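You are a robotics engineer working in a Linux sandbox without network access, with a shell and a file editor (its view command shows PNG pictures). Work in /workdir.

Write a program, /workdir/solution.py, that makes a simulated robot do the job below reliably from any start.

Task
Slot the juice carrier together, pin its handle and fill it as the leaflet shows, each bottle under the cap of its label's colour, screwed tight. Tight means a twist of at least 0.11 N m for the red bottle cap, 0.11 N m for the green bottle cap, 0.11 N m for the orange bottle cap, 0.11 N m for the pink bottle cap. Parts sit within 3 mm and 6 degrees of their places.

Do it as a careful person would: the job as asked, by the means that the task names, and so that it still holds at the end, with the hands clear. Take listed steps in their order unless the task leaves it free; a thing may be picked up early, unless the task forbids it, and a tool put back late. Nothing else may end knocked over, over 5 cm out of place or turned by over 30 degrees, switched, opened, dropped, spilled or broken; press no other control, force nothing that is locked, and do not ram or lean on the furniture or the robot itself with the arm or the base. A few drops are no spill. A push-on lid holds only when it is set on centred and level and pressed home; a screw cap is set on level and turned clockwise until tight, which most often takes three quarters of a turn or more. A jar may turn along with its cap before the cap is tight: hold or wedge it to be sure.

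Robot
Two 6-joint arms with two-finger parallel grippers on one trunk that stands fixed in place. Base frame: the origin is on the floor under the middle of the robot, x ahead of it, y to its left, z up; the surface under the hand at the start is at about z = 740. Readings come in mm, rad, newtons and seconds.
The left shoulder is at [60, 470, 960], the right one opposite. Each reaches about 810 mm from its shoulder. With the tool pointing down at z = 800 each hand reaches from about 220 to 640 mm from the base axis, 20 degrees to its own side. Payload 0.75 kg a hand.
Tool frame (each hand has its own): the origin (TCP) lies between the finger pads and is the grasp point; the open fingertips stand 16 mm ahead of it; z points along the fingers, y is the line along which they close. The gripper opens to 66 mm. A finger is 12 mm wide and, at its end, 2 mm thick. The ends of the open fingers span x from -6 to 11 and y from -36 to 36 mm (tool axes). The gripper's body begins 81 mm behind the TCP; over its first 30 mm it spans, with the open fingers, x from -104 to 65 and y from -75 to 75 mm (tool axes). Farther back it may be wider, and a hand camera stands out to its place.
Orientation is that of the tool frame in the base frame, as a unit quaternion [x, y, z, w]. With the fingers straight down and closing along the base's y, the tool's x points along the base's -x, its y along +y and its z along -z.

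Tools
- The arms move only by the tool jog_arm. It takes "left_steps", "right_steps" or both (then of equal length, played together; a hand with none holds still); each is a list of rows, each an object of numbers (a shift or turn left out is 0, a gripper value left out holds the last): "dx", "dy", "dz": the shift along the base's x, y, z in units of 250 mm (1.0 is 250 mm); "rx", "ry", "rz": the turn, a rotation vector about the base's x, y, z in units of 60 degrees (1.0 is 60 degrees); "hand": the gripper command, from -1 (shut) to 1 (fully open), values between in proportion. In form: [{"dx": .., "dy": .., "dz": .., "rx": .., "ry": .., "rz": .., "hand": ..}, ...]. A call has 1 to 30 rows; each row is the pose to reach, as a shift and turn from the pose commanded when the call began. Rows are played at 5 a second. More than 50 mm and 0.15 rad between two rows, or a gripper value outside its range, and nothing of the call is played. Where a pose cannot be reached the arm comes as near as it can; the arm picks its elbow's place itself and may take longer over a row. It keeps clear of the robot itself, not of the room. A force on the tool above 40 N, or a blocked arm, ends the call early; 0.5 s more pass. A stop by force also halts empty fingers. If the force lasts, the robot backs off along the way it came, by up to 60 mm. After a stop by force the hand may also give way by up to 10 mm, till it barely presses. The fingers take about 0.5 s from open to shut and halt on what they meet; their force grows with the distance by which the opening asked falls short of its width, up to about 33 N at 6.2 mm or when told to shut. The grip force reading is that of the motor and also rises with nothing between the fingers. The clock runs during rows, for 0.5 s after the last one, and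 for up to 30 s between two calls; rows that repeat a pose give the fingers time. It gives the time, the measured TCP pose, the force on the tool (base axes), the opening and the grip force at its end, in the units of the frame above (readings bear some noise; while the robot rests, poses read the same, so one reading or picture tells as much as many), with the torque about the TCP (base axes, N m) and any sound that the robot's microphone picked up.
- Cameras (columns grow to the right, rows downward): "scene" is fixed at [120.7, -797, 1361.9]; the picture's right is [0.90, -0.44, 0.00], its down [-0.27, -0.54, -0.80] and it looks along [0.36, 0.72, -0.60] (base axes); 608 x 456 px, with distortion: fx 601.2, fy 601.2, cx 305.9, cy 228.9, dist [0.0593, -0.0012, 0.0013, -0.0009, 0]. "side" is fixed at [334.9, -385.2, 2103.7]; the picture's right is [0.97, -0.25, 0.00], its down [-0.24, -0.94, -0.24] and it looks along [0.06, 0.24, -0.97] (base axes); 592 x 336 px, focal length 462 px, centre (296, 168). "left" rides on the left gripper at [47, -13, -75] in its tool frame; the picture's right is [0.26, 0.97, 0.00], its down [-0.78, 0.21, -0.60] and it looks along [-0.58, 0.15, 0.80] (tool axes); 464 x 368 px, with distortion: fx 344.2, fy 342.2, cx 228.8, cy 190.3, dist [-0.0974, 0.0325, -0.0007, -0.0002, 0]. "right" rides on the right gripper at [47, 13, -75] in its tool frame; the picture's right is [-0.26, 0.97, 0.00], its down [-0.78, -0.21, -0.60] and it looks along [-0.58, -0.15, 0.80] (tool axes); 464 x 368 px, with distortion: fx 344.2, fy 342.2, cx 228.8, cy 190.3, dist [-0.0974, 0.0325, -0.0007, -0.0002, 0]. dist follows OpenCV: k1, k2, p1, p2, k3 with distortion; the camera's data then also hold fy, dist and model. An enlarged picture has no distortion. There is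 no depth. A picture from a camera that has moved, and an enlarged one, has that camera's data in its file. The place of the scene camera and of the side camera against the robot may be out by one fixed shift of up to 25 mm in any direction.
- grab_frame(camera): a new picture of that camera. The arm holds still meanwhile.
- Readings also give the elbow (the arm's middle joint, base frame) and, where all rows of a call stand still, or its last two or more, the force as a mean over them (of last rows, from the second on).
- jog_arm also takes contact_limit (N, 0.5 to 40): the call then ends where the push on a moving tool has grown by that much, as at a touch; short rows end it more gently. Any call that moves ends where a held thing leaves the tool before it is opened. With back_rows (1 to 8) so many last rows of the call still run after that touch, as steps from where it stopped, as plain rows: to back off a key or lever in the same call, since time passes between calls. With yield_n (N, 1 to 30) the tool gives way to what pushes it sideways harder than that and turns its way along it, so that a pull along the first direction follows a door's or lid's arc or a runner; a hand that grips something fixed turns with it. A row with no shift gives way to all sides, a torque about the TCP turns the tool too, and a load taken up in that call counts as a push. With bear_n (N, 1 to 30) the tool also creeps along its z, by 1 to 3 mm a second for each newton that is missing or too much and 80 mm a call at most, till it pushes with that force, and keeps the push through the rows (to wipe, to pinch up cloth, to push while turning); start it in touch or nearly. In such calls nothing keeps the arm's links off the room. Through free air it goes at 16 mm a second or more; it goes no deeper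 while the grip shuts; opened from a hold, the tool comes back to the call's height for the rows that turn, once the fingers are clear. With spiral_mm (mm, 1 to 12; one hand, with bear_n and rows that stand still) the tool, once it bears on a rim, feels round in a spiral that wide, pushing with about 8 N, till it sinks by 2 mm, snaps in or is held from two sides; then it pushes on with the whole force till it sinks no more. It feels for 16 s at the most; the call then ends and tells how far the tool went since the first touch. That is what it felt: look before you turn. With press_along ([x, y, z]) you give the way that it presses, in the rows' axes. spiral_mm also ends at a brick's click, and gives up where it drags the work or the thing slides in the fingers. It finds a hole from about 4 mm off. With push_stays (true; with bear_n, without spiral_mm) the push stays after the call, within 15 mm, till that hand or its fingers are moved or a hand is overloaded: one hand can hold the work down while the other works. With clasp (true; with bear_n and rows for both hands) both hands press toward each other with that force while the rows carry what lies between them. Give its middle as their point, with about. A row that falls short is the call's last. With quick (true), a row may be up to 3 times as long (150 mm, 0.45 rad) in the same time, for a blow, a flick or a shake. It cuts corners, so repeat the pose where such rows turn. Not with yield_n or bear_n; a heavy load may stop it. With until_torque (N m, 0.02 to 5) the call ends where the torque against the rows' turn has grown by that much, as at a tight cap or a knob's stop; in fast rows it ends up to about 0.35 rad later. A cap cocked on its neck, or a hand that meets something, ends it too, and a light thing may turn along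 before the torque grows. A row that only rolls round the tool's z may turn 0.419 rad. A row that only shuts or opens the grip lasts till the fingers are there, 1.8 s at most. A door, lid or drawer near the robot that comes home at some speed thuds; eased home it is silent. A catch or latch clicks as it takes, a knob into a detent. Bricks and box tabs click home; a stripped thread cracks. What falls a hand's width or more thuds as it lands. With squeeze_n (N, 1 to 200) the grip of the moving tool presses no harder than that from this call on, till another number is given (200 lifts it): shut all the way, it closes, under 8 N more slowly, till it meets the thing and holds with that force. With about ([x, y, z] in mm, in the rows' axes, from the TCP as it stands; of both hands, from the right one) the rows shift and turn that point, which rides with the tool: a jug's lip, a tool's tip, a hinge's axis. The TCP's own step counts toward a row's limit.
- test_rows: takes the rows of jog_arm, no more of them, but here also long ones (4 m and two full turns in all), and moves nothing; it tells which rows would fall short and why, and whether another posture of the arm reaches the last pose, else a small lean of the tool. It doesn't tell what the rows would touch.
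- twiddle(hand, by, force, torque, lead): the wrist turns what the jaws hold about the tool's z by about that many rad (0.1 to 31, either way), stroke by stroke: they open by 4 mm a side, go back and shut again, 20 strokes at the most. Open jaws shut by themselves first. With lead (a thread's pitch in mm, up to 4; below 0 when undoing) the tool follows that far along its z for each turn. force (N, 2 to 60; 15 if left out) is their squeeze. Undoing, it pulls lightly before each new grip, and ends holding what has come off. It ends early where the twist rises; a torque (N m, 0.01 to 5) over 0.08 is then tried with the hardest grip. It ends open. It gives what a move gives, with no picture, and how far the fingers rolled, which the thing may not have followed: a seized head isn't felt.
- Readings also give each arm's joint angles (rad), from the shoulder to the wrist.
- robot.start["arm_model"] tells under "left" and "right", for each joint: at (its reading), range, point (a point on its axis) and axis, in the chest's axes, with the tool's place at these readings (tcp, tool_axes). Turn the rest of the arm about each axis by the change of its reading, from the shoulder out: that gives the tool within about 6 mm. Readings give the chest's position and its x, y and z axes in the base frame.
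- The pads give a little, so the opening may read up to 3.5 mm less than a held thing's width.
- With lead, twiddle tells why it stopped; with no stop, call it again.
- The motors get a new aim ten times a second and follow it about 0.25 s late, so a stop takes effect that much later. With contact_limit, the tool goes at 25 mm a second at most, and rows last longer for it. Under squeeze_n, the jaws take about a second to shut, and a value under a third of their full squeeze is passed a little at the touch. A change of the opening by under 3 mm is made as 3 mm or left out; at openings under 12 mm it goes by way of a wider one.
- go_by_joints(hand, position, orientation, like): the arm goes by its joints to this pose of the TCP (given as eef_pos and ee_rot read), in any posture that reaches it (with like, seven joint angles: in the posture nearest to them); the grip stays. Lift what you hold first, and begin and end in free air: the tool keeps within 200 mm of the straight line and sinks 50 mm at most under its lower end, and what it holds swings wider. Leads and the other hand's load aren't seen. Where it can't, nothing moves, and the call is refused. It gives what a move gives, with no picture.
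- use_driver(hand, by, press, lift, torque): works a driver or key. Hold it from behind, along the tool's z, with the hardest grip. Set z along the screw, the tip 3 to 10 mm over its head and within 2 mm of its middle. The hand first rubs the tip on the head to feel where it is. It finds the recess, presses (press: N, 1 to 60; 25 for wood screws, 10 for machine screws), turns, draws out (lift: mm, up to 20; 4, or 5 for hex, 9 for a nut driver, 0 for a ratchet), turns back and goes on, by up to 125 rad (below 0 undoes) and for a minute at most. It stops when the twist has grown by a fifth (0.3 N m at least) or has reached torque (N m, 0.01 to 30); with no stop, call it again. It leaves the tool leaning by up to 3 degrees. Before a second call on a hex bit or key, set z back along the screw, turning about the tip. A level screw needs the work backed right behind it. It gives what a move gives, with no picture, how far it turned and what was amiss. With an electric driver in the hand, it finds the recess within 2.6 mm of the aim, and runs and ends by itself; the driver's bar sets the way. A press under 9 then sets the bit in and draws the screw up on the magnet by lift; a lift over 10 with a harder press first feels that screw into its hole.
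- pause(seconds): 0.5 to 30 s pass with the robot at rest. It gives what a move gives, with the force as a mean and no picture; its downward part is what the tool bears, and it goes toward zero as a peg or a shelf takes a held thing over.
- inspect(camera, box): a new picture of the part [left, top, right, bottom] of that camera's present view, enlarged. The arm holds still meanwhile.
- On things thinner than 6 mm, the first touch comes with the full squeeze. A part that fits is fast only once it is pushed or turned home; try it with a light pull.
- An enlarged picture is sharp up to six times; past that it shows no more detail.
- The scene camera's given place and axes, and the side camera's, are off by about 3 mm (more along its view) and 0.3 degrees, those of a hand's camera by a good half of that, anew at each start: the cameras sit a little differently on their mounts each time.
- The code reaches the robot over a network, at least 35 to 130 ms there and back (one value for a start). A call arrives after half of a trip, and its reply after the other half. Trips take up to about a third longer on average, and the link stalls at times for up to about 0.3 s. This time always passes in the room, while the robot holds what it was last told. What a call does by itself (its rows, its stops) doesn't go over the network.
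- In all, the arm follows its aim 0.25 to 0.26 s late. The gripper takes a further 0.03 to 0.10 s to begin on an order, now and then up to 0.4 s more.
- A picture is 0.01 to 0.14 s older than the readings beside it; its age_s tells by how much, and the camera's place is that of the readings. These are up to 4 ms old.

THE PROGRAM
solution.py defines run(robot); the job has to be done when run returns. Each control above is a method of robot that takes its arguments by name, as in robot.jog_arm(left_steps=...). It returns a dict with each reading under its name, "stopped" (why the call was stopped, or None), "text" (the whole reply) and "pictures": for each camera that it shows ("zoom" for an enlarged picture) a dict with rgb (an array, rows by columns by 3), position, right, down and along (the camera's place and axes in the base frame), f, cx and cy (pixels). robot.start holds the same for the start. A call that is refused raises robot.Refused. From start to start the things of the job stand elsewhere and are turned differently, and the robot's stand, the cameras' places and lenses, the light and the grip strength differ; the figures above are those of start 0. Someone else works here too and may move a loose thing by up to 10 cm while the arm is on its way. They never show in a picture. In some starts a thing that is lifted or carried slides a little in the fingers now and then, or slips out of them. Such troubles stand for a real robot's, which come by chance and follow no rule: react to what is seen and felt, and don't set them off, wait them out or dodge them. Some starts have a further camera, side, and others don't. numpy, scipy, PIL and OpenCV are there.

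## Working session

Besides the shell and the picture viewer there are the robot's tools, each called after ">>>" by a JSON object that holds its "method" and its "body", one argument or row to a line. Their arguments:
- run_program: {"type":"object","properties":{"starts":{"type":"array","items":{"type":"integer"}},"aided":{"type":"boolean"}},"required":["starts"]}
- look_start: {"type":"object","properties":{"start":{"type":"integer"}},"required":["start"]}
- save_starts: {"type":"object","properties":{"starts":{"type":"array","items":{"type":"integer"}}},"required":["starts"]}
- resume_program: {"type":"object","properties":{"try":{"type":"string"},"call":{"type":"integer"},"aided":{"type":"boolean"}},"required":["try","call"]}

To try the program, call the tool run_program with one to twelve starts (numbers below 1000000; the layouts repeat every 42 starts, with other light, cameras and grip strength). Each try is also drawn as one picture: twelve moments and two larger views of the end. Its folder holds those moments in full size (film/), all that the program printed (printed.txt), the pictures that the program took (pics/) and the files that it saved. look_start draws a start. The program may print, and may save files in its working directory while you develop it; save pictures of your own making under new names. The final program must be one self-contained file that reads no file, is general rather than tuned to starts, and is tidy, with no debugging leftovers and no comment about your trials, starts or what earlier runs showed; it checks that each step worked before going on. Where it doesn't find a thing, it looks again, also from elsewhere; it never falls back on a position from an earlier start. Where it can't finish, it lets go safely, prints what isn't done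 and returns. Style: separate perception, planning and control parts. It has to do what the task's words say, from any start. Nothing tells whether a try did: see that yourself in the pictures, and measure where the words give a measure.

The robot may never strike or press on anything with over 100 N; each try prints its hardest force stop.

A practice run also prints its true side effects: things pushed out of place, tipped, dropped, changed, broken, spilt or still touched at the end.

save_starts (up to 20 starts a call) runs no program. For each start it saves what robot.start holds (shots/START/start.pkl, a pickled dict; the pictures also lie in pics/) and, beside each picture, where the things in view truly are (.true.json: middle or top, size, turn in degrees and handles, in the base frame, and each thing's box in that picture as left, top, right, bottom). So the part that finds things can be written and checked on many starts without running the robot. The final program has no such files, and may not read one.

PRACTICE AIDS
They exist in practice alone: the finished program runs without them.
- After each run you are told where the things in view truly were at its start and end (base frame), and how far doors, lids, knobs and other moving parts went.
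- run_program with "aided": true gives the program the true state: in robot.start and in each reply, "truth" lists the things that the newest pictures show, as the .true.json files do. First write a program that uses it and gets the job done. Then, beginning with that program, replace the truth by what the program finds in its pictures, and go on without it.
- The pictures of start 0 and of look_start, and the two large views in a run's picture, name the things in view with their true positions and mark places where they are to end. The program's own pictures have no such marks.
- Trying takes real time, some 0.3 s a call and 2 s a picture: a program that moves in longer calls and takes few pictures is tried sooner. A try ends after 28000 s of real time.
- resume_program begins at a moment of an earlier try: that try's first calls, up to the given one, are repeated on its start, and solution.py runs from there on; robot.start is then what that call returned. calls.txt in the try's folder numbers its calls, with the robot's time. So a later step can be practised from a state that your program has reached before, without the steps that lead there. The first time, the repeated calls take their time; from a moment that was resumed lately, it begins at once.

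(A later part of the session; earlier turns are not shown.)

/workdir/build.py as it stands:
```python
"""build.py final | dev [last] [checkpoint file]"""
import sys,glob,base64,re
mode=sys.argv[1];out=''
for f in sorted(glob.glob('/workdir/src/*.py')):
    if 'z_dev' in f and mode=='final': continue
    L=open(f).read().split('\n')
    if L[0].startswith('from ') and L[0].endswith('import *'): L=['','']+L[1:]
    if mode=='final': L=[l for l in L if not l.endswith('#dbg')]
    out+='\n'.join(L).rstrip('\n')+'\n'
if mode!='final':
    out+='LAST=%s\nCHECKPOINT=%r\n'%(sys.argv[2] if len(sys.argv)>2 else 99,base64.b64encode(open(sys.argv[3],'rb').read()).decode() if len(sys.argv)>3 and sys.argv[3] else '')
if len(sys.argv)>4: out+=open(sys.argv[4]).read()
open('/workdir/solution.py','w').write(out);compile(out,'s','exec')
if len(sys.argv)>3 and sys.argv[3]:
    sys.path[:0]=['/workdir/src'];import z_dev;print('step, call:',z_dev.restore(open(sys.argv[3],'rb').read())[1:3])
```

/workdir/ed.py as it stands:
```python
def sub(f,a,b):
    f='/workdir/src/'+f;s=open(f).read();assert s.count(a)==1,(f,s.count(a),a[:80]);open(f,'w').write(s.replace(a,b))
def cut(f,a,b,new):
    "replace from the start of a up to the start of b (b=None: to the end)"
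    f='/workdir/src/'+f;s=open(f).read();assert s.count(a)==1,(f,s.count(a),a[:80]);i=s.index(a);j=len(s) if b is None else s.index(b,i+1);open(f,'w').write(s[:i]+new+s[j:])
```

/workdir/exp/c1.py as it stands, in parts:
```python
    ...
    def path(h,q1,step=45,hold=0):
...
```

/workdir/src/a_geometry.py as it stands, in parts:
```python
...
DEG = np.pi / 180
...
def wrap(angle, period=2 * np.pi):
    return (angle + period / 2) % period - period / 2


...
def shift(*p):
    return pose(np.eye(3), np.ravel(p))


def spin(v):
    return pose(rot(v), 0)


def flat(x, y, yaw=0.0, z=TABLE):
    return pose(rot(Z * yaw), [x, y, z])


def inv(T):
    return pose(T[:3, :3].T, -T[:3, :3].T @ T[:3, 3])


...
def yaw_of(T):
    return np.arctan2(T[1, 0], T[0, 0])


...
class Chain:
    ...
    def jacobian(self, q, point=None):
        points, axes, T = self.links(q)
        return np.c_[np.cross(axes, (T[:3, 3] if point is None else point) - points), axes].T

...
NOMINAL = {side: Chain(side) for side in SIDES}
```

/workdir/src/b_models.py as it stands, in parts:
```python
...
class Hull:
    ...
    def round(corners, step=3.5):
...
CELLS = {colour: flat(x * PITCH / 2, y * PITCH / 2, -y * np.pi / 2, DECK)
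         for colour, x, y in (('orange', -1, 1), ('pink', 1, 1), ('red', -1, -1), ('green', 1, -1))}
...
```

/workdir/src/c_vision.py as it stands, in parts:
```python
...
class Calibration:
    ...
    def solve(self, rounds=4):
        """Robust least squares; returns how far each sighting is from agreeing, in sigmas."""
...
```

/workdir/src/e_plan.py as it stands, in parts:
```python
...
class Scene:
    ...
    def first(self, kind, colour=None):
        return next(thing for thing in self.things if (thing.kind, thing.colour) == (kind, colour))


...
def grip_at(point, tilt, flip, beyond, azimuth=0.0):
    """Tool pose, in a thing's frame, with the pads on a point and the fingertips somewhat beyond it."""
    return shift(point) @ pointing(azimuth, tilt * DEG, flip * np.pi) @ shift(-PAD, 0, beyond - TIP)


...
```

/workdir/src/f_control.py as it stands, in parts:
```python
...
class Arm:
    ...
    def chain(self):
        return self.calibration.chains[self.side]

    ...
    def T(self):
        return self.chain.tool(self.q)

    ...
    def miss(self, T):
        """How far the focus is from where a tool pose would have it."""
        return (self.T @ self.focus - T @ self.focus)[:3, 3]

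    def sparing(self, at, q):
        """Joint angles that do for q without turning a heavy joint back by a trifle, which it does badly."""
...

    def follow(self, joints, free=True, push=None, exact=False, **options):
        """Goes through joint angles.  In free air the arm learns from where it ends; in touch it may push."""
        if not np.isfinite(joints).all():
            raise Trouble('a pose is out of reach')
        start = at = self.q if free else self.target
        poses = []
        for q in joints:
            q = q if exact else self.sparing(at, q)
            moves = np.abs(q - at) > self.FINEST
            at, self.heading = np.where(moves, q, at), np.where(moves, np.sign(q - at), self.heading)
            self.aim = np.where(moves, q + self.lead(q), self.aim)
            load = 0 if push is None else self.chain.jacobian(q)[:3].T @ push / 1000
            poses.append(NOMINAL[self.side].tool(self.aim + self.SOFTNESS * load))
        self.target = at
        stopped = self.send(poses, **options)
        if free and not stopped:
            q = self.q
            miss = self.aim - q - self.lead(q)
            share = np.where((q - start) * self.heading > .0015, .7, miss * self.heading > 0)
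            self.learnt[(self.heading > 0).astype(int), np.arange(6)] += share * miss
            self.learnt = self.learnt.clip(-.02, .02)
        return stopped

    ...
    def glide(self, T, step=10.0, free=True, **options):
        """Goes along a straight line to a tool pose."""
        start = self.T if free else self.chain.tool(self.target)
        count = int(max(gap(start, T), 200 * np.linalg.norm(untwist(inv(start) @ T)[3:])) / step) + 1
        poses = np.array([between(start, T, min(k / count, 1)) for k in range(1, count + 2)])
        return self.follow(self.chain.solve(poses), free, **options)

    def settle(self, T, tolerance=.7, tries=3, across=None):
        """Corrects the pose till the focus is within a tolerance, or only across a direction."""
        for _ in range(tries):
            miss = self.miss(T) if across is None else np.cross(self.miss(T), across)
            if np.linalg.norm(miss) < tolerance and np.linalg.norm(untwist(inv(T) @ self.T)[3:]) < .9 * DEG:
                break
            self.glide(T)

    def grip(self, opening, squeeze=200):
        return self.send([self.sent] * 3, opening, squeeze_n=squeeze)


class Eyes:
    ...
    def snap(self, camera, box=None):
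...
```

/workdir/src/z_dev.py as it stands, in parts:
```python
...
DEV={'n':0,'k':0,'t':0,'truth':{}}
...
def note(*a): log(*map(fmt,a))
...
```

```bash
cd /workdir; python - <<'EOF'
import sys
sys.path[:0]=['/workdir']
from ed import *
sub('src/f_control.py','''        for q in joints:
            q = q if exact else self.sparing(at, q)''','''        for q, force in zip(joints, np.zeros((len(joints), 3)) + push):
            q = q if exact else self.sparing(at, q)''')
sub('src/f_control.py','''            load = 0 if push is None else self.chain.jacobian(q)[:3].T @ push / 1000
''','''            load = self.chain.jacobian(q)[:3].T @ force / 1000
''')
sub('src/f_control.py','free=True, push=None, exact','free=True, push=0.0, exact')
EOF
cat > exp/cap7.py <<'EOF'
def tr(name):
    t=[v for k,v in DEV['truth'].items() if name in k];return t[0] if t else None
def experiment(job):
    sc=job.scene;bottle,cap=sc.first('bottle','orange'),sc.first('cap','orange')
    plan=job.plan;arm=job.arms[plan.side];C=sc.carrier.T.copy();place=CELLS['orange'];cell=C@place
    flip=int(plan.grip[1,1]<0)
    def truth(tag):
        job.eyes.snap(arm.side);c,b,f=tr('orange bottle cap'),tr('orange juice'),tr('floor')
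        note(tag,'| cap',c['centre'],c['yaw'],'b',b['centre'][:2],b['yaw'],b['tilt'],'rel',wrap(c['yaw']-b['yaw'],360),f['centre'][:2])
        return np.array(b['centre'])
    def mt():
        sent=NOMINAL[arm.side].solve(arm.sent);r=job.link.readings
        return '%d/%.0f F%s'%(1000*np.array(r[arm.side+'_moment'])@arm.T[:3,2],1000*(sent[5]-arm.q[5]),np.array(r[arm.side+'_ft_force']).round())
    axis=job.axis.copy();axis[2]+=14;b0=truth('start');off=axis[:2]-b0[:2];y0=yaw_of(cell)
    arm.glide(shift(0,0,25)@arm.T,4);arm.grip(22)
    def stroke(tilt,roll,a,b,P,th=None):
        g=spin(X*roll*DEG)@grip_at((3,0,0),tilt,flip,0)
        top=lambda yaw,up=0: flat(*axis[:2],y0+yaw*DEG,axis[2]+up)@g
        arm.glide(top(a,6),20);arm.glide(top(a,4),20);arm.settle(top(a,4),.8,2,Z);arm.glide(top(a,1),2)
        q=arm.chain.solve(top(a,1));st=arm.follow([q]*6,False,np.outer([.2,.4,.6,.8,1,1],-Z*P));m0=mt()
        if st: note('press stop',st[:60])
        st=arm.follow(arm.chain.solve(np.array([top(y,1) for y in np.linspace(a,b,int(abs(b-a)/3)+1)[1:]])),False,-Z*P,exact=True,**({'until_torque':th} if th else {}))
        y=wrap(yaw_of(arm.T@inv(g))-y0)/DEG;m1=mt();ms=arm.miss(top(y))
        arm.glide(top(y,5),3,free=False)
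        c=truth('%s %s %s P%d to %.0f %s | %s | %s %s'%(tilt,roll,th,P,y,st and st[:46],m0,m1,ms))
        axis[:2]=c[:2]+off
    for k in range(3): stroke(12,0,-18,18,18)
    for k in range(5): stroke(12,0,18,-18,18,.15)
    for tilt,roll,P,th in((12,1.5,18,.15),(12,-1.5,18,.15),(22,0,18,.15),(22,1.5,18,.15),(22,-1.5,18,.15),(30,0,18,.15),(12,0,14,.15),(12,0,22,.2)):
        note('==');stroke(12,0,-18,18,22)
        for k in range(3): stroke(tilt,roll,18,-18,P,th)
EOF
python build.py dev 99 runs/021_start21/ck50.bin exp/cap7.py
```

```text
step, call: (50, 936)Traceback (most recent call last):
  File "<stdin>", line 4, in <module>
  File "/workdir/ed.py", line 2, in sub
    f='/workdir/src/'+f;s=open(f).read();assert s.count(a)==1,(f,s.count(a),a[:80]);open(f,'w').write(s.replace(a,b))
                          ~~~~^^^
FileNotFoundError: [Errno 2] No such file or directory: '/workdir/src/src/f_control.py'
```

>>> {"method": "resume_program", "body": {
  "try": "021_start21",
  "call": 936,
  "aided": true
}}

```text
start 21: the program crashed; ended at 1296 s after 7 calls; force stops 0; side effects: ca orange cap is still touched; picture: runs/026_start21/film.png
truly, at the start (base frame, mm): carrier floor middle [393.0, -103.0, 762.0], turned -93.0 degrees; cross board middle [295.0, 147.0, 775.0], turned -93.0 degrees; cross board middle [329.0, 145.0, 775.0], turned -93.0 degrees; cross board middle [363.0, 144.0, 775.0], turned -93.0 degrees; side board middle [397.0, 142.0, 770.0], turned -93.0 degrees; side board middle [431.0, 141.0, 770.0], turned -93.0 degrees; handle board middle [465.0, 139.0, 814.0], turned -93.0 degrees; locking pin middle [381.0, -278.0, 748.0], turned 166.0 degrees; locking pin middle [488.0, -267.0, 748.0], turned 117.0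 degrees; pomegranate juice bottle middle [322.0, -299.0, 788.0], turned 113.0 degrees; apple juice bottle middle [510.0, -127.0, 788.0], turned 99.0 degrees; orange juice bottle middle [593.0, -74.0, 788.0], turned -58.0 degrees; raspberry juice bottle middle [594.0, -157.0, 788.0], turned -146.0 degrees; red bottle cap middle [262.0, -3.0, 747.0], turned -23.0 degrees; green bottle cap middle [251.0, -221.0, 747.0], turned 54.0 degrees; orange bottle cap middle [487.0, -406.0, 747.0], turned -176.0 degrees
truly, at the end (base frame, mm): carrier floor middle [362.0, -132.0, 762.0], turned -124.0 degrees; cross board middle [391.0, -88.0, 778.0], turned 147.0 degrees; cross board middle [362.0, -132.0, 778.0], turned 147.0 degrees; cross board middle [333.0, -175.0, 778.0], turned 147.0 degrees; side board middle [319.0, -103.0, 782.0], turned -123.0 degrees; side board middle [406.0, -160.0, 782.0], turned -124.0 degrees; handle board middle [362.0, -132.0, 826.0], turned -124.0 degrees; locking pin middle [309.0, -197.0, 771.0], turned -123.0 degrees; locking pin middle [401.0, -57.0, 771.0], turned -121.0 degrees; pomegranate juice bottle middle [356.0, -96.0, 805.0], turned 170.0 degrees; apple juice bottle middle [326.0, -139.0, 805.0], turned 21.0 degrees; orange juice bottle middle [398.0, -124.0, 805.0], turned -10.0 degrees; raspberry juice bottle middle [369.0, -166.0, 805.0], turned -22.0 degrees; red bottle cap middle [262.0, -3.0, 747.0], turned -23.0 degrees; green bottle cap middle [251.0, -221.0, 747.0], turned 54.0 degrees; orange bottle cap middle [398.0, -124.0, 849.0], turned -122.0 degrees
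Traceback (most recent call last):
  File "solution.py", line 2608, in run
    if 'experiment' in globals(): return experiment(job)
                                         ~~~~~~~~~~^^^^^
  File "solution.py", line 2646, in experiment
    for k in range(3): stroke(12,0,-18,18,18)
                       ~~~~~~^^^^^^^^^^^^^^^^
  File "solution.py", line 2639, in stroke
    q=arm.chain.solve(top(a,1));st=arm.follow([q]*6,False,np.outer([.2,.4,.6,.8,1,1],-Z*P));m0=mt()
                                   ~~~~~~~~~~^^^^^^^^^^^^^^^^^^^^^^^^^^^^^^^^^^^^^^^^^^^^^^
  File "solution.py", line 1776, in follow
    load = 0 if push is None else self.chain.jacobian(q)[:3].T @ push / 1000
                                  ~~~~~~~~~~~~~~~~~~~~~~~~~~~~~^~~~~~
ValueError: matmul: Input operand 1 has a mismatch in its core dimension 0, with gufunc signature (n?,k),(k,m?)->(n?,m?) (size 6 is different from 3)
```

```bash
cd /workdir; grep -v '^   !c' $(ls -d runs/* | tail -1)/log.txt | cut -c1-260; grep '^   !c' $(ls -d runs/* | tail -1)/log.txt | head -3 | cut -c1-500
```

```text
start | cap [398.0, -124.0, 849.0] -122.00 b [398.0, -124.0] -10.00 0 rel -112.00 [362.0, -132.0]
```

```bash
cd /workdir; python - <<'EOF'
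import sys
sys.path[:0]=['/workdir']
from ed import *
sub('f_control.py','''        for q in joints:
            q = q if exact else self.sparing(at, q)''','''        for q, force in zip(joints, np.zeros((len(joints), 3)) + push):
            q = q if exact else self.sparing(at, q)''')
sub('f_control.py','''            load = 0 if push is None else self.chain.jacobian(q)[:3].T @ push / 1000
''','''            load = self.chain.jacobian(q)[:3].T @ force / 1000
''')
sub('f_control.py','free=True, push=None, exact','free=True, push=0.0, exact')
EOF
python build.py dev 99 runs/021_start21/ck50.bin exp/cap7.py
```

```text
step, call: (50, 936)
```

>>> {"method": "resume_program", "body": {
  "try": "021_start21",
  "call": 936,
  "aided": true
}}

```text
start 21: the program ran to its end; ended at 1786 s after 324 calls; force stops 4, the hardest at 41 N; side effects: none; picture: runs/027_start21/film.png
truly, at the start (base frame, mm): carrier floor middle [393.0, -103.0, 762.0], turned -93.0 degrees; cross board middle [295.0, 147.0, 775.0], turned -93.0 degrees; cross board middle [329.0, 145.0, 775.0], turned -93.0 degrees; cross board middle [363.0, 144.0, 775.0], turned -93.0 degrees; side board middle [397.0, 142.0, 770.0], turned -93.0 degrees; side board middle [431.0, 141.0, 770.0], turned -93.0 degrees; handle board middle [465.0, 139.0, 814.0], turned -93.0 degrees; locking pin middle [381.0, -278.0, 748.0], turned 166.0 degrees; locking pin middle [488.0, -267.0, 748.0], turned 117.0 degrees; pomegranate juice bottle middle [322.0, -299.0, 788.0], turned 113.0 degrees; apple juice bottle middle [510.0, -127.0, 788.0], turned 99.0 degrees; orange juice bottle middle [593.0, -74.0, 788.0], turned -58.0 degrees; raspberry juice bottle middle [594.0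, -157.0, 788.0], turned -146.0 degrees; red bottle cap middle [262.0, -3.0, 747.0], turned -23.0 degrees; green bottle cap middle [251.0, -221.0, 747.0], turned 54.0 degrees; orange bottle cap middle [487.0, -406.0, 747.0], turned -176.0 degrees
truly, at the end (base frame, mm): carrier floor middle [362.0, -133.0, 762.0], turned -124.0 degrees; cross board middle [391.0, -90.0, 778.0], turned 146.0 degrees; cross board middle [361.0, -133.0, 778.0], turned 146.0 degrees; cross board middle [332.0, -177.0, 778.0], turned 146.0 degrees; side board middle [318.0, -104.0, 782.0], turned -124.0 degrees; side board middle [405.0, -163.0, 782.0], turned -124.0 degrees; handle board middle [361.0, -133.0, 826.0], turned -124.0 degrees; locking pin middle [307.0, -197.0, 771.0], turned -124.0 degrees; locking pin middle [401.0, -58.0, 771.0], turned -122.0 degrees; pomegranate juice bottle middle [356.0, -97.0, 805.0], turned 170.0 degrees; apple juice bottle middle [325.0, -139.0, 805.0], turned 21.0 degrees; orange juice bottle middle [399.0, -132.0, 805.0], turned 122.0 degrees; raspberry juice bottle middle [368.0, -166.0, 805.0], turned -23.0 degrees; red bottle cap middle [262.0, -3.0, 747.0], turned -23.0 degrees; green bottle cap middle [251.0, -221.0, 747.0], turned 54.0 degrees; orange bottle cap middle [399.0, -132.0, 849.0], turned -11.0 degrees
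```

```bash
cd /workdir; grep -v '^   !c' $(ls -d runs/* | tail -1)/log.txt | cut -c1-260; grep '^   !c' $(ls -d runs/* | tail -1)/log.txt | head -2 | cut -c1-500
```

```text
start | cap [398.0, -124.0, 849.0] -122.00 b [398.0, -124.0] -10.00 0 rel -112.00 [362.0, -132.0]
12 0 None P18 to 18 None | -114/4 F[ 6.  5. 38.] | 58/-5 F[-10. -10.  26.] [0.4 0.1 0.2] | cap [398.0, -124.0, 849.0] -86.00 b [398.0, -124.0] -9.00 0 rel -77.00 [362.0, -132.0]
12 0 None P18 to 18 None | -91/5 F[-2. -2. 32.] | 62/-3 F[-10.  -9.  27.] [1.3 0.6 0.5] | cap [398.0, -124.0, 849.0] -50.00 b [398.0, -124.0] -8.00 0 rel -42.00 [362.0, -132.0]
12 0 None P18 to 18 None | -99/6 F[-0. -1. 31.] | 54/-3 F[-10.  -8.  28.] [0.5 1.  0.7] | cap [398.0, -124.0, 850.0] -13.00 b [398.0, -124.0] -7.00 0 rel -6.00 [362.0, -132.0]
12 0 0.15 P18 to -17 None | -68/3 F[-2. -0. 30.] | -206/17 F[10.  8. 22.] [ 0.7 -2.8  0.7] | cap [397.0, -124.0, 849.0] -49.00 b [397.0, -124.0] -8.00 0 rel -41.00 [362.0, -132.0]
12 0 0.15 P18 to -17 None | -37/6 F[-7. -6. 29.] | -167/17 F[ 8.  8. 22.] [ 0.1 -1.5  0.4] | cap [397.0, -125.0, 849.0] -85.00 b [397.0, -125.0] -8.00 0 rel -77.00 [362.0, -132.0]
12 0 0.15 P18 to -17 None | -77/6 F[ 3.  3. 34.] | -80/16 F[ 7.  7. 19.] [-0.2 -1.6  0.1] | cap [396.0, -126.0, 849.0] -120.00 b [396.0, -126.0] -10.00 0 rel -110.00 [362.0, -132.0]
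12 0 0.15 P18 to -4 stopped in row 9 (right hand): the torque grew | -65/5 F[-1. -1. 32.] | 44/-0 F[-2. -2.  1.] [-1.2 -1.5  0.3] | cap [396.0, -128.0, 849.0] -142.00 b [396.0, -128.0] -21.00 0 rel -121.00 [362.0, -132.0]
12 0 0.15 P18 to 16 stopped in row 3 (right hand): the torque grew | -31/19 F[ 4.  3. 20.] | 35/0 F[-6. -5. -1.] [-0.7 -1.4  0.7] | cap [396.0, -128.0, 849.0] -145.00 b [396.0, -128.0] -24.00 0 rel -121.00 [362.0, -132.0]
==
press stop stopped in row 6 (right hand): the force on the tool passed 
12 0 None P22 to 18 None | 2/-0 F[-1.  0.  2.] | 93/-5 F[-11.  -9.  32.] [-0.  -0.1  0.1] | cap [395.0, -128.0, 849.0] -110.00 b [395.0, -128.0] -22.00 0 rel -88.00 [362.0, -132.0]
12 1.5 0.15 P18 to -13 stopped in row 11 (right hand): the torque gre | -112/13 F[ 2.  1. 32.] | -20/0 F[-5. -3.  0.] [-0.9  0.   0.8] | cap [396.0, -128.0, 849.0] -141.00 b [396.0, -128.0] -24.00 0 rel -117.00 [362.0, -132.0]
12 1.5 0.15 P18 to -17 None | -41/15 F[ 7.  6. 31.] | -196/19 F[ 9. 10. 19.] [-0.9  1.6  0.4] | cap [399.0, -131.0, 849.0] -157.00 b [399.0, -131.0] -40.00 0 rel -117.00 [362.0, -132.0]
12 1.5 0.15 P18 to -16 None | -137/11 F[12.  9. 34.] | -239/22 F[ 8. 10. 19.] [-3.5  3.2  0.4] | cap [400.0, -131.0, 849.0] -163.00 b [400.0, -131.0] -44.00 0 rel -119.00 [362.0, -132.0]
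==
12 0 None P22 to 17 None | -147/5 F[ 5.  3. 38.] | 69/-3 F[-11.  -9.  31.] [-0.1 -0.7  0.1] | cap [400.0, -131.0, 849.0] -128.00 b [400.0, -131.0] -43.00 0 rel -85.00 [362.0, -132.0]
12 -1.5 0.15 P18 to -17 None | -47/8 F[ 8.  6. 20.] | -192/20 F[ 9.  7. 22.] [-2.2 -1.8  0.3] | cap [400.0, -130.0, 849.0] -163.00 b [400.0, -130.0] -46.00 0 rel -117.00 [362.0, -132.0]
12 -1.5 0.15 P18 to 9 stopped in row 4 (right hand): the torque grew | -3/8 F[ 6.  6. 18.] | 1/0 F[-7. -5.  0.] [-2.  -3.2  0.8] | cap [400.0, -131.0, 849.0] -169.00 b [400.0, -131.0] -48.00 0 rel -121.00 [362.0, -132.0]
12 -1.5 0.15 P18 to -17 None | 3/-1 F[ 2.  2. 30.] | -132/7 F[ 8.  5. 21.] [-0.3 -3.4 -0.1] | cap [400.0, -131.0, 849.0] 171.00 b [400.0, -131.0] -64.00 0 rel -125.00 [362.0, -132.0]
==
12 0 None P22 to 19 None | -43/-8 F[ 5.  3. 39.] | -15/-0 F[-9. -7. 31.] [0.2 0.1 0.1] | cap [399.0, -131.0, 849.0] -158.00 b [399.0, -131.0] -60.00 0 rel -98.00 [362.0, -132.0]
22 0 0.15 P18 to -3 stopped in row 9 (right hand): the torque grew | -9/1 F[ 6.  5. 19.] | 44/0 F[-8. -6. -0.] [-0.7 -1.5  1.9] | cap [399.0, -131.0, 849.0] -180.00 b [399.0, -131.0] -61.00 0 rel -119.00 [362.0, -132.0]
22 0 0.15 P18 to -16 None | -22/7 F[ 2.  0. 31.] | -319/20 F[ 9.  8. 21.] [-0.9  0.4  1.1] | cap [400.0, -131.0, 849.0] 157.00 b [400.0, -131.0] -76.00 0 rel -127.00 [362.0, -132.0]
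22 0 0.15 P18 to -17 None | -81/5 F[ 8.  5. 33.] | -331/16 F[10.  7. 23.] [-1.3 -0.1  1. ] | cap [400.0, -132.0, 849.0] 130.00 b [400.0, -132.0] -100.00 0 rel -130.00 [362.0, -132.0]
==
12 0 None P22 to 17 None | -72/-3 F[ 9.  7. 38.] | 74/-3 F[-10. -10.  31.] [ 3.7 -5.  -0.4] | cap [399.0, -131.0, 849.0] 137.00 b [399.0, -131.0] -93.00 0 rel -130.00 [362.0, -132.0]
22 1.5 0.15 P18 to -13 stopped in row 12 (right hand): the torque gre | -92/10 F[ 0. -0. 30.] | 36/0 F[-9. -6. -1.] [-4.5  3.3  2.2] | cap [399.0, -131.0, 849.0] 133.00 b [399.0, -131.0] -97.00 0 rel -130.00 [362.0, -132.0]
22 1.5 0.15 P18 to -19 None | 27/1 F[10.  7. 33.] | -27/-5 F[ 8.  4. 22.] [ 4.3 -4.8  0.9] | cap [397.0, -131.0, 849.0] 126.00 b [398.0, -131.0] -104.00 2 rel -130.00 [362.0, -132.0]
22 1.5 0.15 P18 to -16 None | -161/7 F[ 4.  3. 31.] | -398/30 F[ 8.  9. 21.] [-4.2  4.5  1.1] | cap [400.0, -131.0, 849.0] 123.00 b [400.0, -131.0] -108.00 0 rel -129.00 [362.0, -132.0]
==
12 0 None P22 to 17 None | -213/2 F[ 2.  2. 35.] | 117/-10 F[-11. -10.  32.] [ 3.1 -5.1 -0.1] | cap [399.0, -131.0, 849.0] 127.00 b [399.0, -131.0] -103.00 0 rel -130.00 [362.0, -132.0]
22 -1.5 0.15 P18 to -18 None | 11/1 F[ 4.  3. 21.] | -132/4 F[10.  5. 24.] [ 2.1 -5.9  1.3] | cap [400.0, -131.0, 849.0] 116.00 b [400.0, -131.0] -114.00 0 rel -130.00 [362.0, -132.0]
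22 -1.5 0.15 P18 to -18 None | 46/-4 F[ 7.  3. 34.] | -150/6 F[ 9.  4. 25.] [ 2.  -5.4  1. ] | cap [400.0, -131.0, 849.0] 106.00 b [400.0, -131.0] -124.00 0 rel -130.00 [362.0, -132.0]
22 -1.5 0.15 P18 to -18 None | 47/1 F[10.  8. 35.] | -119/5 F[ 7.  4. 24.] [ 2.1 -5.8  1.2] | cap [400.0, -131.0, 849.0] 92.00 b [400.0, -131.0] -138.00 0 rel -130.00 [362.0, -132.0]
==
12 0 None P22 to 17 None | -10/-6 F[-5. -4. 34.] | 326/-25 F[-13.  -8.  34.] [-4.7  2.  -0.3] | cap [395.0, -129.0, 849.0] 115.00 b [395.0, -129.0] -116.00 0 rel -129.00 [362.0, -132.0]
30 0 0.15 P18 to -17 None | 36/2 F[ 8.  6. 23.] | -238/14 F[ 9.  4. 24.] [ 1.5 -3.6  1.8] | cap [398.0, -131.0, 849.0] 81.00 b [398.0, -131.0] -149.00 0 rel -130.00 [362.0, -132.0]
press stop stopped in row 6 (right hand): the force on the tool passed 
30 0 0.15 P18 to -17 None | 45/0 F[-6. -4.  2.] | -332/7 F[11.  7. 25.] [ 1.  -3.4  1.8] | cap [400.0, -132.0, 849.0] 47.00 b [400.0, -132.0] 178.00 0 rel -131.00 [362.0, -132.0]
press stop stopped in row 6 (right hand): the force on the tool passed 
30 0 0.15 P18 to -16 None | -1/0 F[-6. -4.  2.] | -326/10 F[11.  7. 24.] [-0.9 -0.6  1.8] | cap [400.0, -131.0, 849.0] 38.00 b [400.0, -131.0] 168.00 0 rel -130.00 [362.0, -132.0]
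==
12 0 None P22 to 17 None | 38/-13 F[ 1.  0. 36.] | 268/-19 F[-13.  -8.  33.] [-5.3 -0.5 -0.2] | cap [394.0, -128.0, 849.0] 66.00 b [394.0, -128.0] -164.00 0 rel -130.00 [362.0, -132.0]
12 0 0.15 P14 to -18 None | -29/5 F[ 6.  4. 25.] | -117/6 F[10.  8. 14.] [ 3.1 -2.5  0.4] | cap [397.0, -130.0, 849.0] 42.00 b [397.0, -130.0] 172.00 0 rel -130.00 [362.0, -132.0]
12 0 0.15 P14 to -17 None | -38/5 F[ 8.  5. 26.] | -163/11 F[ 9.  8. 15.] [-0.6  0.8  0.4] | cap [399.0, -132.0, 849.0] 29.00 b [399.0, -132.0] 160.00 0 rel -131.00 [362.0, -132.0]
12 0 0.15 P14 to -17 None | -60/5 F[ 7.  5. 14.] | -217/6 F[ 4.  6. 13.] [-3.8  2.3  0.2] | cap [400.0, -131.0, 849.0] 19.00 b [400.0, -131.0] 150.00 0 rel -131.00 [362.0, -132.0]
==
press stop stopped in row 6 (right hand): the force on the tool passed 
12 0 None P22 to 18 None | -19/0 F[-1. -1.  2.] | 126/-5 F[-10. -10.  30.] [ 2.6 -5.2 -0.4] | cap [398.0, -131.0, 849.0] 29.00 b [398.0, -131.0] 160.00 0 rel -131.00 [362.0, -132.0]
12 0 0.2 P22 to 7 stopped in row 6 (right hand): the torque grew | -55/15 F[ 4.  2. 36.] | 37/0 F[-8. -7. -1.] [ 0.1 -2.5  0.9] | cap [399.0, -131.0, 849.0] 19.00 b [399.0, -131.0] 151.00 0 rel -132.00 [362.0, -132.0]
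12 0 0.2 P22 to -16 None | -77/9 F[11. 10. 26.] | -374/23 F[12. 10. 27.] [-2.1  1.7 -0.2] | cap [399.0, -132.0, 849.0] 3.00 b [399.0, -132.0] 136.00 0 rel -133.00 [362.0, -132.0]
12 0 0.2 P22 to -16 None | -103/5 F[ 6.  5. 37.] | -360/30 F[11. 12. 25.] [-2.9  1.6 -0.2] | cap [399.0, -132.0, 849.0] -11.00 b [399.0, -132.0] 122.00 0 rel -133.00 [362.0, -133.0]
   !c989 jog_arm stopped in row 9 (right hand): the torque grew by the amount asked; the commanded pose is now the measured one ['stopped in row 9 (right hand): the torque grew by the amount asked; the commanded pose is now the measured one']
   !c996 jog_arm stopped in row 3 (right hand): the torque grew by the amount asked; the commanded pose is now the measured one ['stopped in row 3 (right hand): the torque grew by the amount asked; the commanded pose is now the measured one']
```

```bash
cd /workdir; cat src/d_find.py
```

```text
from c_vision import *
# ======================================================================== perception: finding things

WORK_AREA = ((170, 820), (-600, 420))
# The least share of its edges that a thing has to show.
MATCH = {'floor': .72, 'cross': .65, 'side': .65, 'handle': .65, 'pin': .55, 'bottle': .5, 'cap': .5}


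def grid(xs, ys, step, yaws=(0,)):
    """Places (x, y, yaw) all over a rectangle."""
    axes = [np.arange(low, high + .01, step) for low, high in (xs, ys)]
    return np.stack(np.meshgrid(*axes, yaws, indexing='ij'), -1).reshape(-1, 3)


def around(T, reach):
    return [(centre - reach, centre + reach) for centre in T[:2, 3]]


def mirrored(*points):
    return [(x * s, y * t, z) for x, y, z in points for s in (1, -1) for t in (1, -1)]


def both_sides(*points):
    return [(x, y * s, z) for x, y, z in points for s in (1, -1)]


def template(kind, colour=None):
    """Patches of (colour, weight, points) that tell a thing; round things face the camera with their x."""
    return {
        'floor': [('brown', 1, [(26, 0, DECK)] + mirrored((88, 54, DECK), (26, 54, DECK), (66, 25, DECK))),
                  ('brown', -1, mirrored((118, 30, DECK), (70, 86, DECK), (20, 86, DECK)))],
        'rack': [('red', .6, [(0, 34, 45)] + [(x, y, 52) for x in (-50, 0, 50) for y in (17, 51)]),
                 ('wood', .2, [(x, y, 60) for x in (-26, 26) for y in (-85, -51, -17)]),
                 ('wood', .2, [(x, 85, z) for x, z in ((-50, 80), (50, 80), (0, 90), (0, 135))]),
                 ('red', -.5, [(x, y, 50) for x in (-85, 85) for y in (17, 51)])],
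        'bottle': [(colour, 1, [(16, 0, 72), (19, 0, 63), (19, 0, 10)] + both_sides((10, 11, 72), (13, 13, 62))),
                   (colour, -.5, both_sides((0, 28, 30), (0, 28, 65)) + [(32, 0, 0)]),
                   ('vivid', -.7, [(0, 0, BOTTLE_TOP), (13, 0, 89)])],
        'cap': [(colour, 1, [(0, 0, CAP_TOP)] + mirrored((8, 8, CAP_TOP)) + [(15, 0, 6)]),
                (colour, -1.3, both_sides((0, 23, 8), (18, 18, 0), (-17, 17, CAP_TOP)) + [(-24, 0, CAP_TOP)])],
        'pin': [('red', 1, [(0, 0, 8)] + mirrored((3, 3, 10))),
                ('red', -1.3, both_sides((0, 18, 8), (14, 14, 0), (-14, 14, 16)) + [(-20, 0, 16)])],
        'shaft': [('wood', 1, [(x, 0, 8) for x in (24, 16, 20, 28, 32, 35)]),
                  ('wood', -1, both_sides((20, 8, 8), (30, 8, 8)))],
        'stranger': [('vivid', 1, [(0, 0, z) for z in (50, 10, 30, 70, 85)]),
                     ('vivid', -.3, both_sides((0, 32, 30), (0, 34, 70)))],
    }[kind]


def patch_points(places, points, eye=None):
    """Points of a patch at each of many places; given an eye, the patch faces it."""
    x, y, yaw = places.T[:, :, None]
    if eye is not None:
        yaw = np.arctan2(eye[1] - y, eye[0] - x)
    u, v, z = np.array(points, float).T
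    return np.stack(np.broadcast_arrays(x + u * np.cos(yaw) - v * np.sin(yaw),
                                        y + u * np.sin(yaw) + v * np.cos(yaw), TABLE + z), -1)


def votes(views, places, patches, others=(), facing=False, sceptic=.7):
    """How well the colours at each place bear a template out, over the views that show the place."""
    def colours(view, rows, colour, points):
        points = patch_points(places[rows], points, view.T[:3, 3] if facing else None)
        return sample(view.colour(colour), view.pixels(points)).mean(1)

    everywhere, (colour, _, points) = np.arange(len(places)), patches[0]
    hints = sum(colours(view, everywhere, colour, points[:1]) for view in views)
    rows = np.flatnonzero(hints > min(1.2, .2 * len(views)))
    total, count = np.zeros(len(places)), np.full(len(places), sceptic)
    for view in views:
        first = patch_points(places[rows], points[:1], view.T[:3, 3] if facing else None)[:, 0]
        seen = rows[view.sees(first, others)]
        total[seen] += sum(weight * colours(view, seen, name, patch) for name, weight, patch in patches)
        count[seen] += 1
    return total / count


def peaks(places, scores, least, apart, most):
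    """The best places that lie apart from each other, with their scores."""
    found, scores = [], scores.copy()
    while len(found) < most and len(scores) and scores.max() > least:
        best = scores.argmax()
        found.append((places[best], scores[best]))
        scores[np.linalg.norm(places[:, :2] - places[best, :2], axis=1) < apart] = -1
    return found


def solids(things, but=()):
    return [hull for thing in things if thing not in but for hull in thing.hulls()]


def refine(views, thing, others, reach=4.0):
    """Fits a thing that stands on the table to the edges near it; returns how well it matches."""
    turns = 0 if thing.kind in ROUND else reach * 1.5
    fit = Fit(thing.shape, thing.T, spread([reach, reach, .5], [0, 0, turns]))
    align(views, [fit], others, reach)
    thing.T = fit.T
    return fit.match


def best_fitting(views, candidates, others, least):
    """Refines each candidate and gives the one that matches best, or None."""
    matches = [refine(views, thing, others) for thing in candidates]
    return candidates[np.argmax(matches)] if matches and max(matches) > least else None


def nearest_views(views, point, others, count=8):
    """The views that show a point, the sharpest first."""
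    return sorted((v for v in views if v.sees(point[None], others)[0]), key=lambda v: -v.scale(point))[:count]


def find_floor(views, area=WORK_AREA, yaws=np.arange(12) * 15 * DEG):
    """Rough pose of the floor by its colour, up to half a turn, or None."""
    places = grid(*area, 10, yaws)
    found = peaks(places, votes(views, places, template('floor'), sceptic=.2), .25, 100, 1)
    return flat(*found[0][0]) if found else None


def label_side(views, T, others):
    """Positive where the floor's bright label is on its -y face, negative where it is on the other."""
    total, count = 0.0, 1.0
    middle = [(x, -68.3, z) for x in np.arange(-24, 37, 4) for z in (5.5, 8, 10.5)]
    ends = [(x * s, -68.3, z) for x in (52, 62, 72, 82) for s in (-1, 1) for z in (5.5, 8, 10.5)]
    for way, face in ((1, T), (-1, T @ spin(Z * np.pi))):
        for view in views:
            centre = apply(face, middle).mean(0)
            height = -face[:3, 1] @ unit(view.T[:3, 3] - centre) * view.scale(centre) * DECK
            patches = [p[view.sees(p, others)] for p in (apply(face, middle), apply(face, ends))]
            if height > 4 and min(map(len, patches)) > 10:
                label, wood = (np.median(sample(view.image[..., 1], view.pixels(p))) for p in patches)
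                weight = min(height / 10, 1)
                total, count = total + weight * way * np.clip((label - wood) / .2 - 1, -1, 1), count + weight
    return total / count


def find_rack(views, others):
    """The rack and its boards in their order, or None."""
    loaded = SHAPES['rack']
    for kind, place in RACK_PLACES:
        loaded = loaded.plus(SHAPES[kind], place)
    places = grid(*WORK_AREA, 12, np.arange(24) * 15 * DEG)
    candidates = []
    for place, _ in peaks(places, votes(views, places, template('rack'), others), .25, 40, 3):
        views = nearest_views(views, np.r_[place[:2], TABLE + 60], others)
        T = seek(views, loaded, flat(*place), [steps(20, 4), steps(20, 4), 0, 0, 0, steps(.2, .04)], others)
        candidates.append(Thing('rack', T, shape=loaded))
    rack = best_fitting(views, candidates, others, .7)
    return rack and [Thing('rack', rack.T)] + [Thing(kind, rack.T @ place) for kind, place in RACK_PLACES]


def find_leaflet(views, others):
    shape, candidates = SHAPES['leaflet'], []
    for y in (-200, -60, 80, 220):
        T = seek(views, shape, flat(690, y), [steps(150, 10), steps(80, 10), 0, 0, 0, steps(.15, .05)], others)
        T = seek(views, shape, T, [steps(12, 3), steps(12, 3), 0, 0, 0, steps(.04, .02)], others)
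        candidates.append(Thing('leaflet', T))
    return best_fitting(views, candidates, others, .6)


def find_table(views, things):
    """The x of the table's front edge and the y of its left edge; where unseen, as far as things stand."""
    corners = np.vstack([apply(thing.T, thing.shape.corners) for thing in things if thing.kind != 'leaflet'])
    (front, _, _), (_, left, _), (x, y, _) = corners.min(0), corners.max(0), np.median(corners, 0)
    edges, others = [], solids(things)
    for axis, places in enumerate([grid((front - 200, front), (y, y), 4),
                                   grid((x, x), (left, left + 200), 4, [-np.pi / 2])]):
        bands = [patch_points(places, [(u, v, 0) for v in np.arange(-200, 201, 40)]) for u in (10, -10)]
        total, count = 0, 1.0
        for view in views:
            seen = np.all([view.sees(band.reshape(-1, 3), others).reshape(band.shape[:2]) for band in bands], 0)
            inner, outer = (sample(view.colour('plain'), view.pixels(band)) for band in bands)
            total, count = total + (seen * (inner - outer)).sum(1), count + seen.sum(1)
        score = np.convolve(total / count, np.ones(5) / 5, 'same')
        edges.append(places[score.argmax(), axis] if score.max() > .25 else (front, left)[axis])
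    return edges


def find_pin(views, place, others):
    """The pin whose head lies at a place, turned the way that its shaft shows."""
    places = np.c_[np.tile(place[:2], (72, 1)), np.arange(72) * 5 * DEG]
    shaft = votes(views, places, template('shaft'), others)
    candidates = []
    for yaw in places[shaft.argmax(), 2] + np.arange(4) * np.pi / 2:
        T = flat(*place[:2], yaw, TABLE + 8)
        T = seek(views, SHAPES['pin'], T, [steps(4.5, 1.5), steps(4.5, 1.5), 0, 0, 0, steps(.3, .05)], others)
        candidates.append(Thing('pin', T))
    return best_fitting(views, candidates, others, 0)


def find_loose(views, kind, colour, others, area=WORK_AREA):
    """The likeliest bottle, cap or pin that stands on the table within an area, and how sure it is."""
    places = grid(*area, 4)
    scores = votes(views, places, template(kind, colour), others, True)
    likely = np.flatnonzero(scores > .25)
    for hull in others:
        scores[likely[hull.distance(np.c_[places[likely, :2], np.full(len(likely), TABLE + 8)]) < 7]] = 0
    best = None, 0.0
    for place, score in peaks(places, scores, .25, 25, 3):
        near = nearest_views(views, np.r_[place[:2], TABLE + (70 if kind == 'bottle' else 12)], others, 6)
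        thing = find_pin(near, place, others) if kind == 'pin' else Thing(kind, flat(*place), colour)
        sure = score * refine(near, thing, others) if thing and near else 0
        if sure > best[1]:
            best = thing, sure
    return best


def colour_at(views, thing, T, others, sceptic=.01):
    """How well the colours at a place bear a loose thing out."""
    return votes(views, np.r_[T[:2, 3], 0][None], template(thing.kind, thing.colour), others, True, sceptic)[0]


def locate(views, thing, others, reaches=(4.5, 16)):
    """Fits a thing near where it was last seen, seeking farther only while it matches badly."""
    leans = 1.2 if thing.kind in BOARDS or thing.kind in ROUND and not thing.loose else .3
    doubt = spread([3, 3, 1.2], [leans, leans if thing.kind in ROUND else .3, 0 if thing.kind in ROUND else 2])
    best = None
    for reach in reaches:
        T = thing.T
        for span in [span for span in (reach, 16, 4.5) if span <= reach][reach in (16, 4.5):]:
            step, turn = max(span / 14, min(span / 3, 3)), 0 if thing.kind in ROUND else min(span / 100, .7)
            turns = steps(turn, step / 90) if reach > 5 else 0
            T = seek(views, thing.shape, T, [steps(span, step), steps(span, step), 0, 0, 0, turns], others)
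        fit = Fit(thing.shape, T, doubt)
        align(views, [fit], others, 3)
        if best is None or fit.match > best.match + .04:
            best = fit
        if best.match > MATCH[thing.kind] + .15:
            break
    return best


def find_strangers(views, things):
    """Other upright things, which only have to be kept clear of."""
    places, others = grid(*WORK_AREA, 6), solids(things)
    points = np.c_[places[:, :2], np.full(len(places), TABLE + 12)]
    places = places[np.min([hull.distance(points) for hull in others], 0) > 30]
    scores = votes(views, places, template('stranger'), others, facing=True, sceptic=1.2)
    return [Thing('stranger', flat(*place)) for place, _ in peaks(places, scores, .62, 55, 8)]
```

```bash
cd /workdir; grep -n "^def \|^class \|    def \|^[A-Z_]* = " src/c_vision.py; grep -n -A14 "^def spread\|^def steps\|^def seek" src/c_vision.py; cat ed.py t5.py
```

```text
5:def spread(mm, degrees):
10:def hidden(points, eye, hulls):
29:COLOURS = {'red': ((-7, 9), (.2, 1), (.1, 9)), 'pink': ((-40, -8), (.2, 1), (.3, 9)),
35:class View:
38:    def __init__(self, picture, camera, joints=None):
52:    def project(self, points):
61:    def pixels(self, points):
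64:    def inside(self, pixels, border=3):
67:    def scale(self, point):
71:    def sees(self, points, others=()):
77:    def marks(self, shape, T, others=()):
86:    def normals(self, marks, T):
93:    def edges_near(self, pixels, normals, radius):
112:    def blocked(self):
123:    def balance(self):
131:    def colour(self, name):
143:    def directions(self, blur):
148:            def product(a, b):
162:def sample(image, pixels, layer=None):
171:def seek(views, shape, T, axes, others=(), pivot=np.zeros(3)):
192:def steps(reach, step):
197:class Fit:
200:    def __init__(self, shape, T, doubt, seen_by=None):
205:def align(views, fits, others=(), reach=3.0):
256:class Calibration:
262:    def __init__(self):
267:    def camera_pose(self, camera, given, joints):
273:    def count(self, camera):
276:    def add(self, view, fit):
282:    def solve(self, rounds=4):
315:def motions_of(frame, point):
5:def spread(mm, degrees):
6-    """Expected error of a pose, per axis of a twist."""
7-    return np.r_[np.broadcast_to(mm, 3), np.broadcast_to(degrees, 3) * DEG]
8-
9-
10-def hidden(points, eye, hulls):
11-    """Which points have a solid between them and the eye."""
12-    out = np.zeros(len(points), bool)
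13-    sights = eye - points
14-    lengths = np.linalg.norm(sights, axis=1)
15-    for hull in hulls:
16-        offset = hull.centre - points
17-        along = np.clip((offset * sights).sum(1) / lengths, 0, lengths)
18-        near = np.flatnonzero(~out & ((offset ** 2).sum(1) - along ** 2 < hull.radius ** 2))
19-        if len(near):
--
171:def seek(views, shape, T, axes, others=(), pivot=np.zeros(3)):
172-    """The pose whose edges the pictures bear out best; axes holds the values to try per axis of a twist."""
173-    offsets = np.array(list(itertools.product(*[np.atleast_1d(a) for a in axes])), float)
174-    turns = Rotation.from_rotvec(offsets[:, 3:]).as_matrix()
175-    step = max([np.diff(a).min() for a in axes[:3] if np.size(a) > 1] + [1.0])
176-    score = np.zeros(len(offsets))
177-    for view in views:
178-        marks = view.marks(shape, T, others)
179-        if len(marks) < 8:
180-            continue
181-        marks = marks[::len(marks) // 150 + 1]
182-        into = inv(view.T) @ T
183-        normals = view.normals(marks, into)[1]
184-        layers = np.rint(np.arctan2(normals[:, 1], normals[:, 0]) / (np.pi / 8)).astype(int) % 8
185-        maps = view.directions(np.clip(.5 * step * view.scale(T[:3, 3]), 1, 8))
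--
192:def steps(reach, step):
193-    count = int(np.ceil(reach / step))
194-    return np.arange(-count, count + 1) * step
195-
196-
197-class Fit:
198-    """One shape to be fitted: its pose, how far that may be out, and how well it then matches."""
199-
200-    def __init__(self, shape, T, doubt, seen_by=None):
201-        self.shape, self.T, self.doubt, self.seen_by = shape, T, doubt, seen_by
202-        self.match, self.count, self.covariance = 0.0, 0, np.diag(doubt ** 2)
203-
204-
205-def align(views, fits, others=(), reach=3.0):
206-    """Moves shapes and cameras, each within its doubt, till the edges match; reach is in mm."""
def sub(f,a,b):
    f='/workdir/src/'+f;s=open(f).read();assert s.count(a)==1,(f,s.count(a),a[:80]);open(f,'w').write(s.replace(a,b))
def cut(f,a,b,new):
    "replace from the start of a up to the start of b (b=None: to the end)"
    f='/workdir/src/'+f;s=open(f).read();assert s.count(a)==1,(f,s.count(a),a[:80]);i=s.index(a);j=len(s) if b is None else s.index(b,i+1);open(f,'w').write(s[:i]+new+s[j:])
from dbg import *
from e_plan import *
import time,copy
def world(s):
    W=pickle.load(open(f'old/world{s}.pkl','rb'));th=[Thing(k,T,c) for k,T,c in W['things']]+[Thing('stand',flat(0,0))]
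    return Scene(th,*W['table']),{h:Chain(h,W['errors'][h]) for h in SIDES}
def desc(p):
    if p is None: return 'NONE'
    G=p.grip;return f"{p.side[0]}{p.cost:.1f}"+(f"{'B'*len(p.blockers)}" if hasattr(p,'short') else f"w{p.sweep/DEG:.0f}" if hasattr(p,'sweep') else f"n{len(p.sites)}{'B'*len(p.blockers)}")
def move(sc,ch,now,later,h):
    R=rank_sites(sc,ch,now,later,25 if h else 45)
    if not R: print('NOSITE',end=' ');return
    site,c=R[0]
    if gap(site,sc.carrier.T)+abs(yaw_of(inv(site)@sc.carrier.T))<1e-6: return
    d=plan_drag(sc,ch,site,h,25 if h else 45);print('=>[%d %d %d]'%(*site[:2,3],yaw_of(site)/DEG),desc(d),end=' ')
    for b in d.blockers if d else []:
        be=plan_parking(sc,ch,b,list(SIDES),[h.moved(T) for T in list(d.sites[::3])+[site] for h in footprint(12)]);p=be and plan_transfer(sc,ch,b,be)
        if p: b.T=p.goal
        else: print('NOPARK',b,end=' ')
    sc.move_carrier(site)
def tr(sc,ch,b,be):
    p=plan_transfer(sc,ch,b,be)
    if p is None and b.loose:
        tk=takers_of(sc,ch,b,be);pk=tk and plan_parking(sc,ch,b,tk,(),be.grips and be.grips[0][0]);q=pk and plan_transfer(sc,ch,b,pk)
        print('('+desc(q or None)+')',end='')
        if q: b.T=q.goal;p=plan_transfer(sc,ch,b,be)
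    print(desc(p),end=' ')
if __name__=='__main__':
  for s in (map(int,sys.argv[1:]) if sys.argv[1:] else S12):
    sc,ch=world(s);t0=time.time();B=[t for t in sc.things if t.kind in BOARDS];PL=[p for _,p in BOARD_PLACES]
    now=[];s2=copy.copy(sc);s2.things=[t for t in sc.things if not t.loose]
    for b,p in zip(B,PL): now.append(board_options(s2,ch,b,p));s2.things.remove(b)
    pins=[pin_options(p) for p in PIN_PLACES];cells=lambda:[cell_options(ch,p,[t for t in sc.things if t.colour==c]) for c,p in CELLS.items()]
    T=sc.carrier.T;print(s,'[%d %d %d]'%(*T[:2,3],yaw_of(T)/DEG),end=' ');move(sc,ch,now,pins+[cells()],False)
    for b,pl in zip(B,PL): tr(sc,ch,b,berth_for(b.kind,sc.carrier.T,pl));sc.load(b);sc.build_in(b,pl)
    for k,(b,pl) in enumerate(zip([t for t in sc.things if t.kind=='pin'],PIN_PLACES)):
        print('|',end=' ');move(sc,ch,pins[k],pins[k+1:]+[cells()],True);tr(sc,ch,b,berth_for(b.kind,sc.carrier.T,pl));sc.load(b)
        for f in (squeeze_paths,square_paths):
            P,w,c=f(pl);r=plan_reach(sc,ch,sc.carrier.T@P,w,c,[b]);print(r and '<%s%.1f%s>'%(r.side[0],r.cost,'B'*len(r.blockers)),end=' ')
        sc.build_in(b,pl)
    print('\n    ',end='');move(sc,ch,cells(),[],True)
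    for kind in ROUND:
        for c,pl in CELLS.items():
            b=sc.first(kind,c);pl=pl@shift(0,0,CAP_SET*(kind=='cap'));tr(sc,ch,b,berth_for(kind,sc.carrier.T,pl));b.T=sc.carrier.T@pl;b.loose=False
            if kind=='cap': print(desc(plan_strokes(sc,ch,sc.first('bottle',c),b)),end=' ')
    print('%.0fs'%(time.time()-t0))
```

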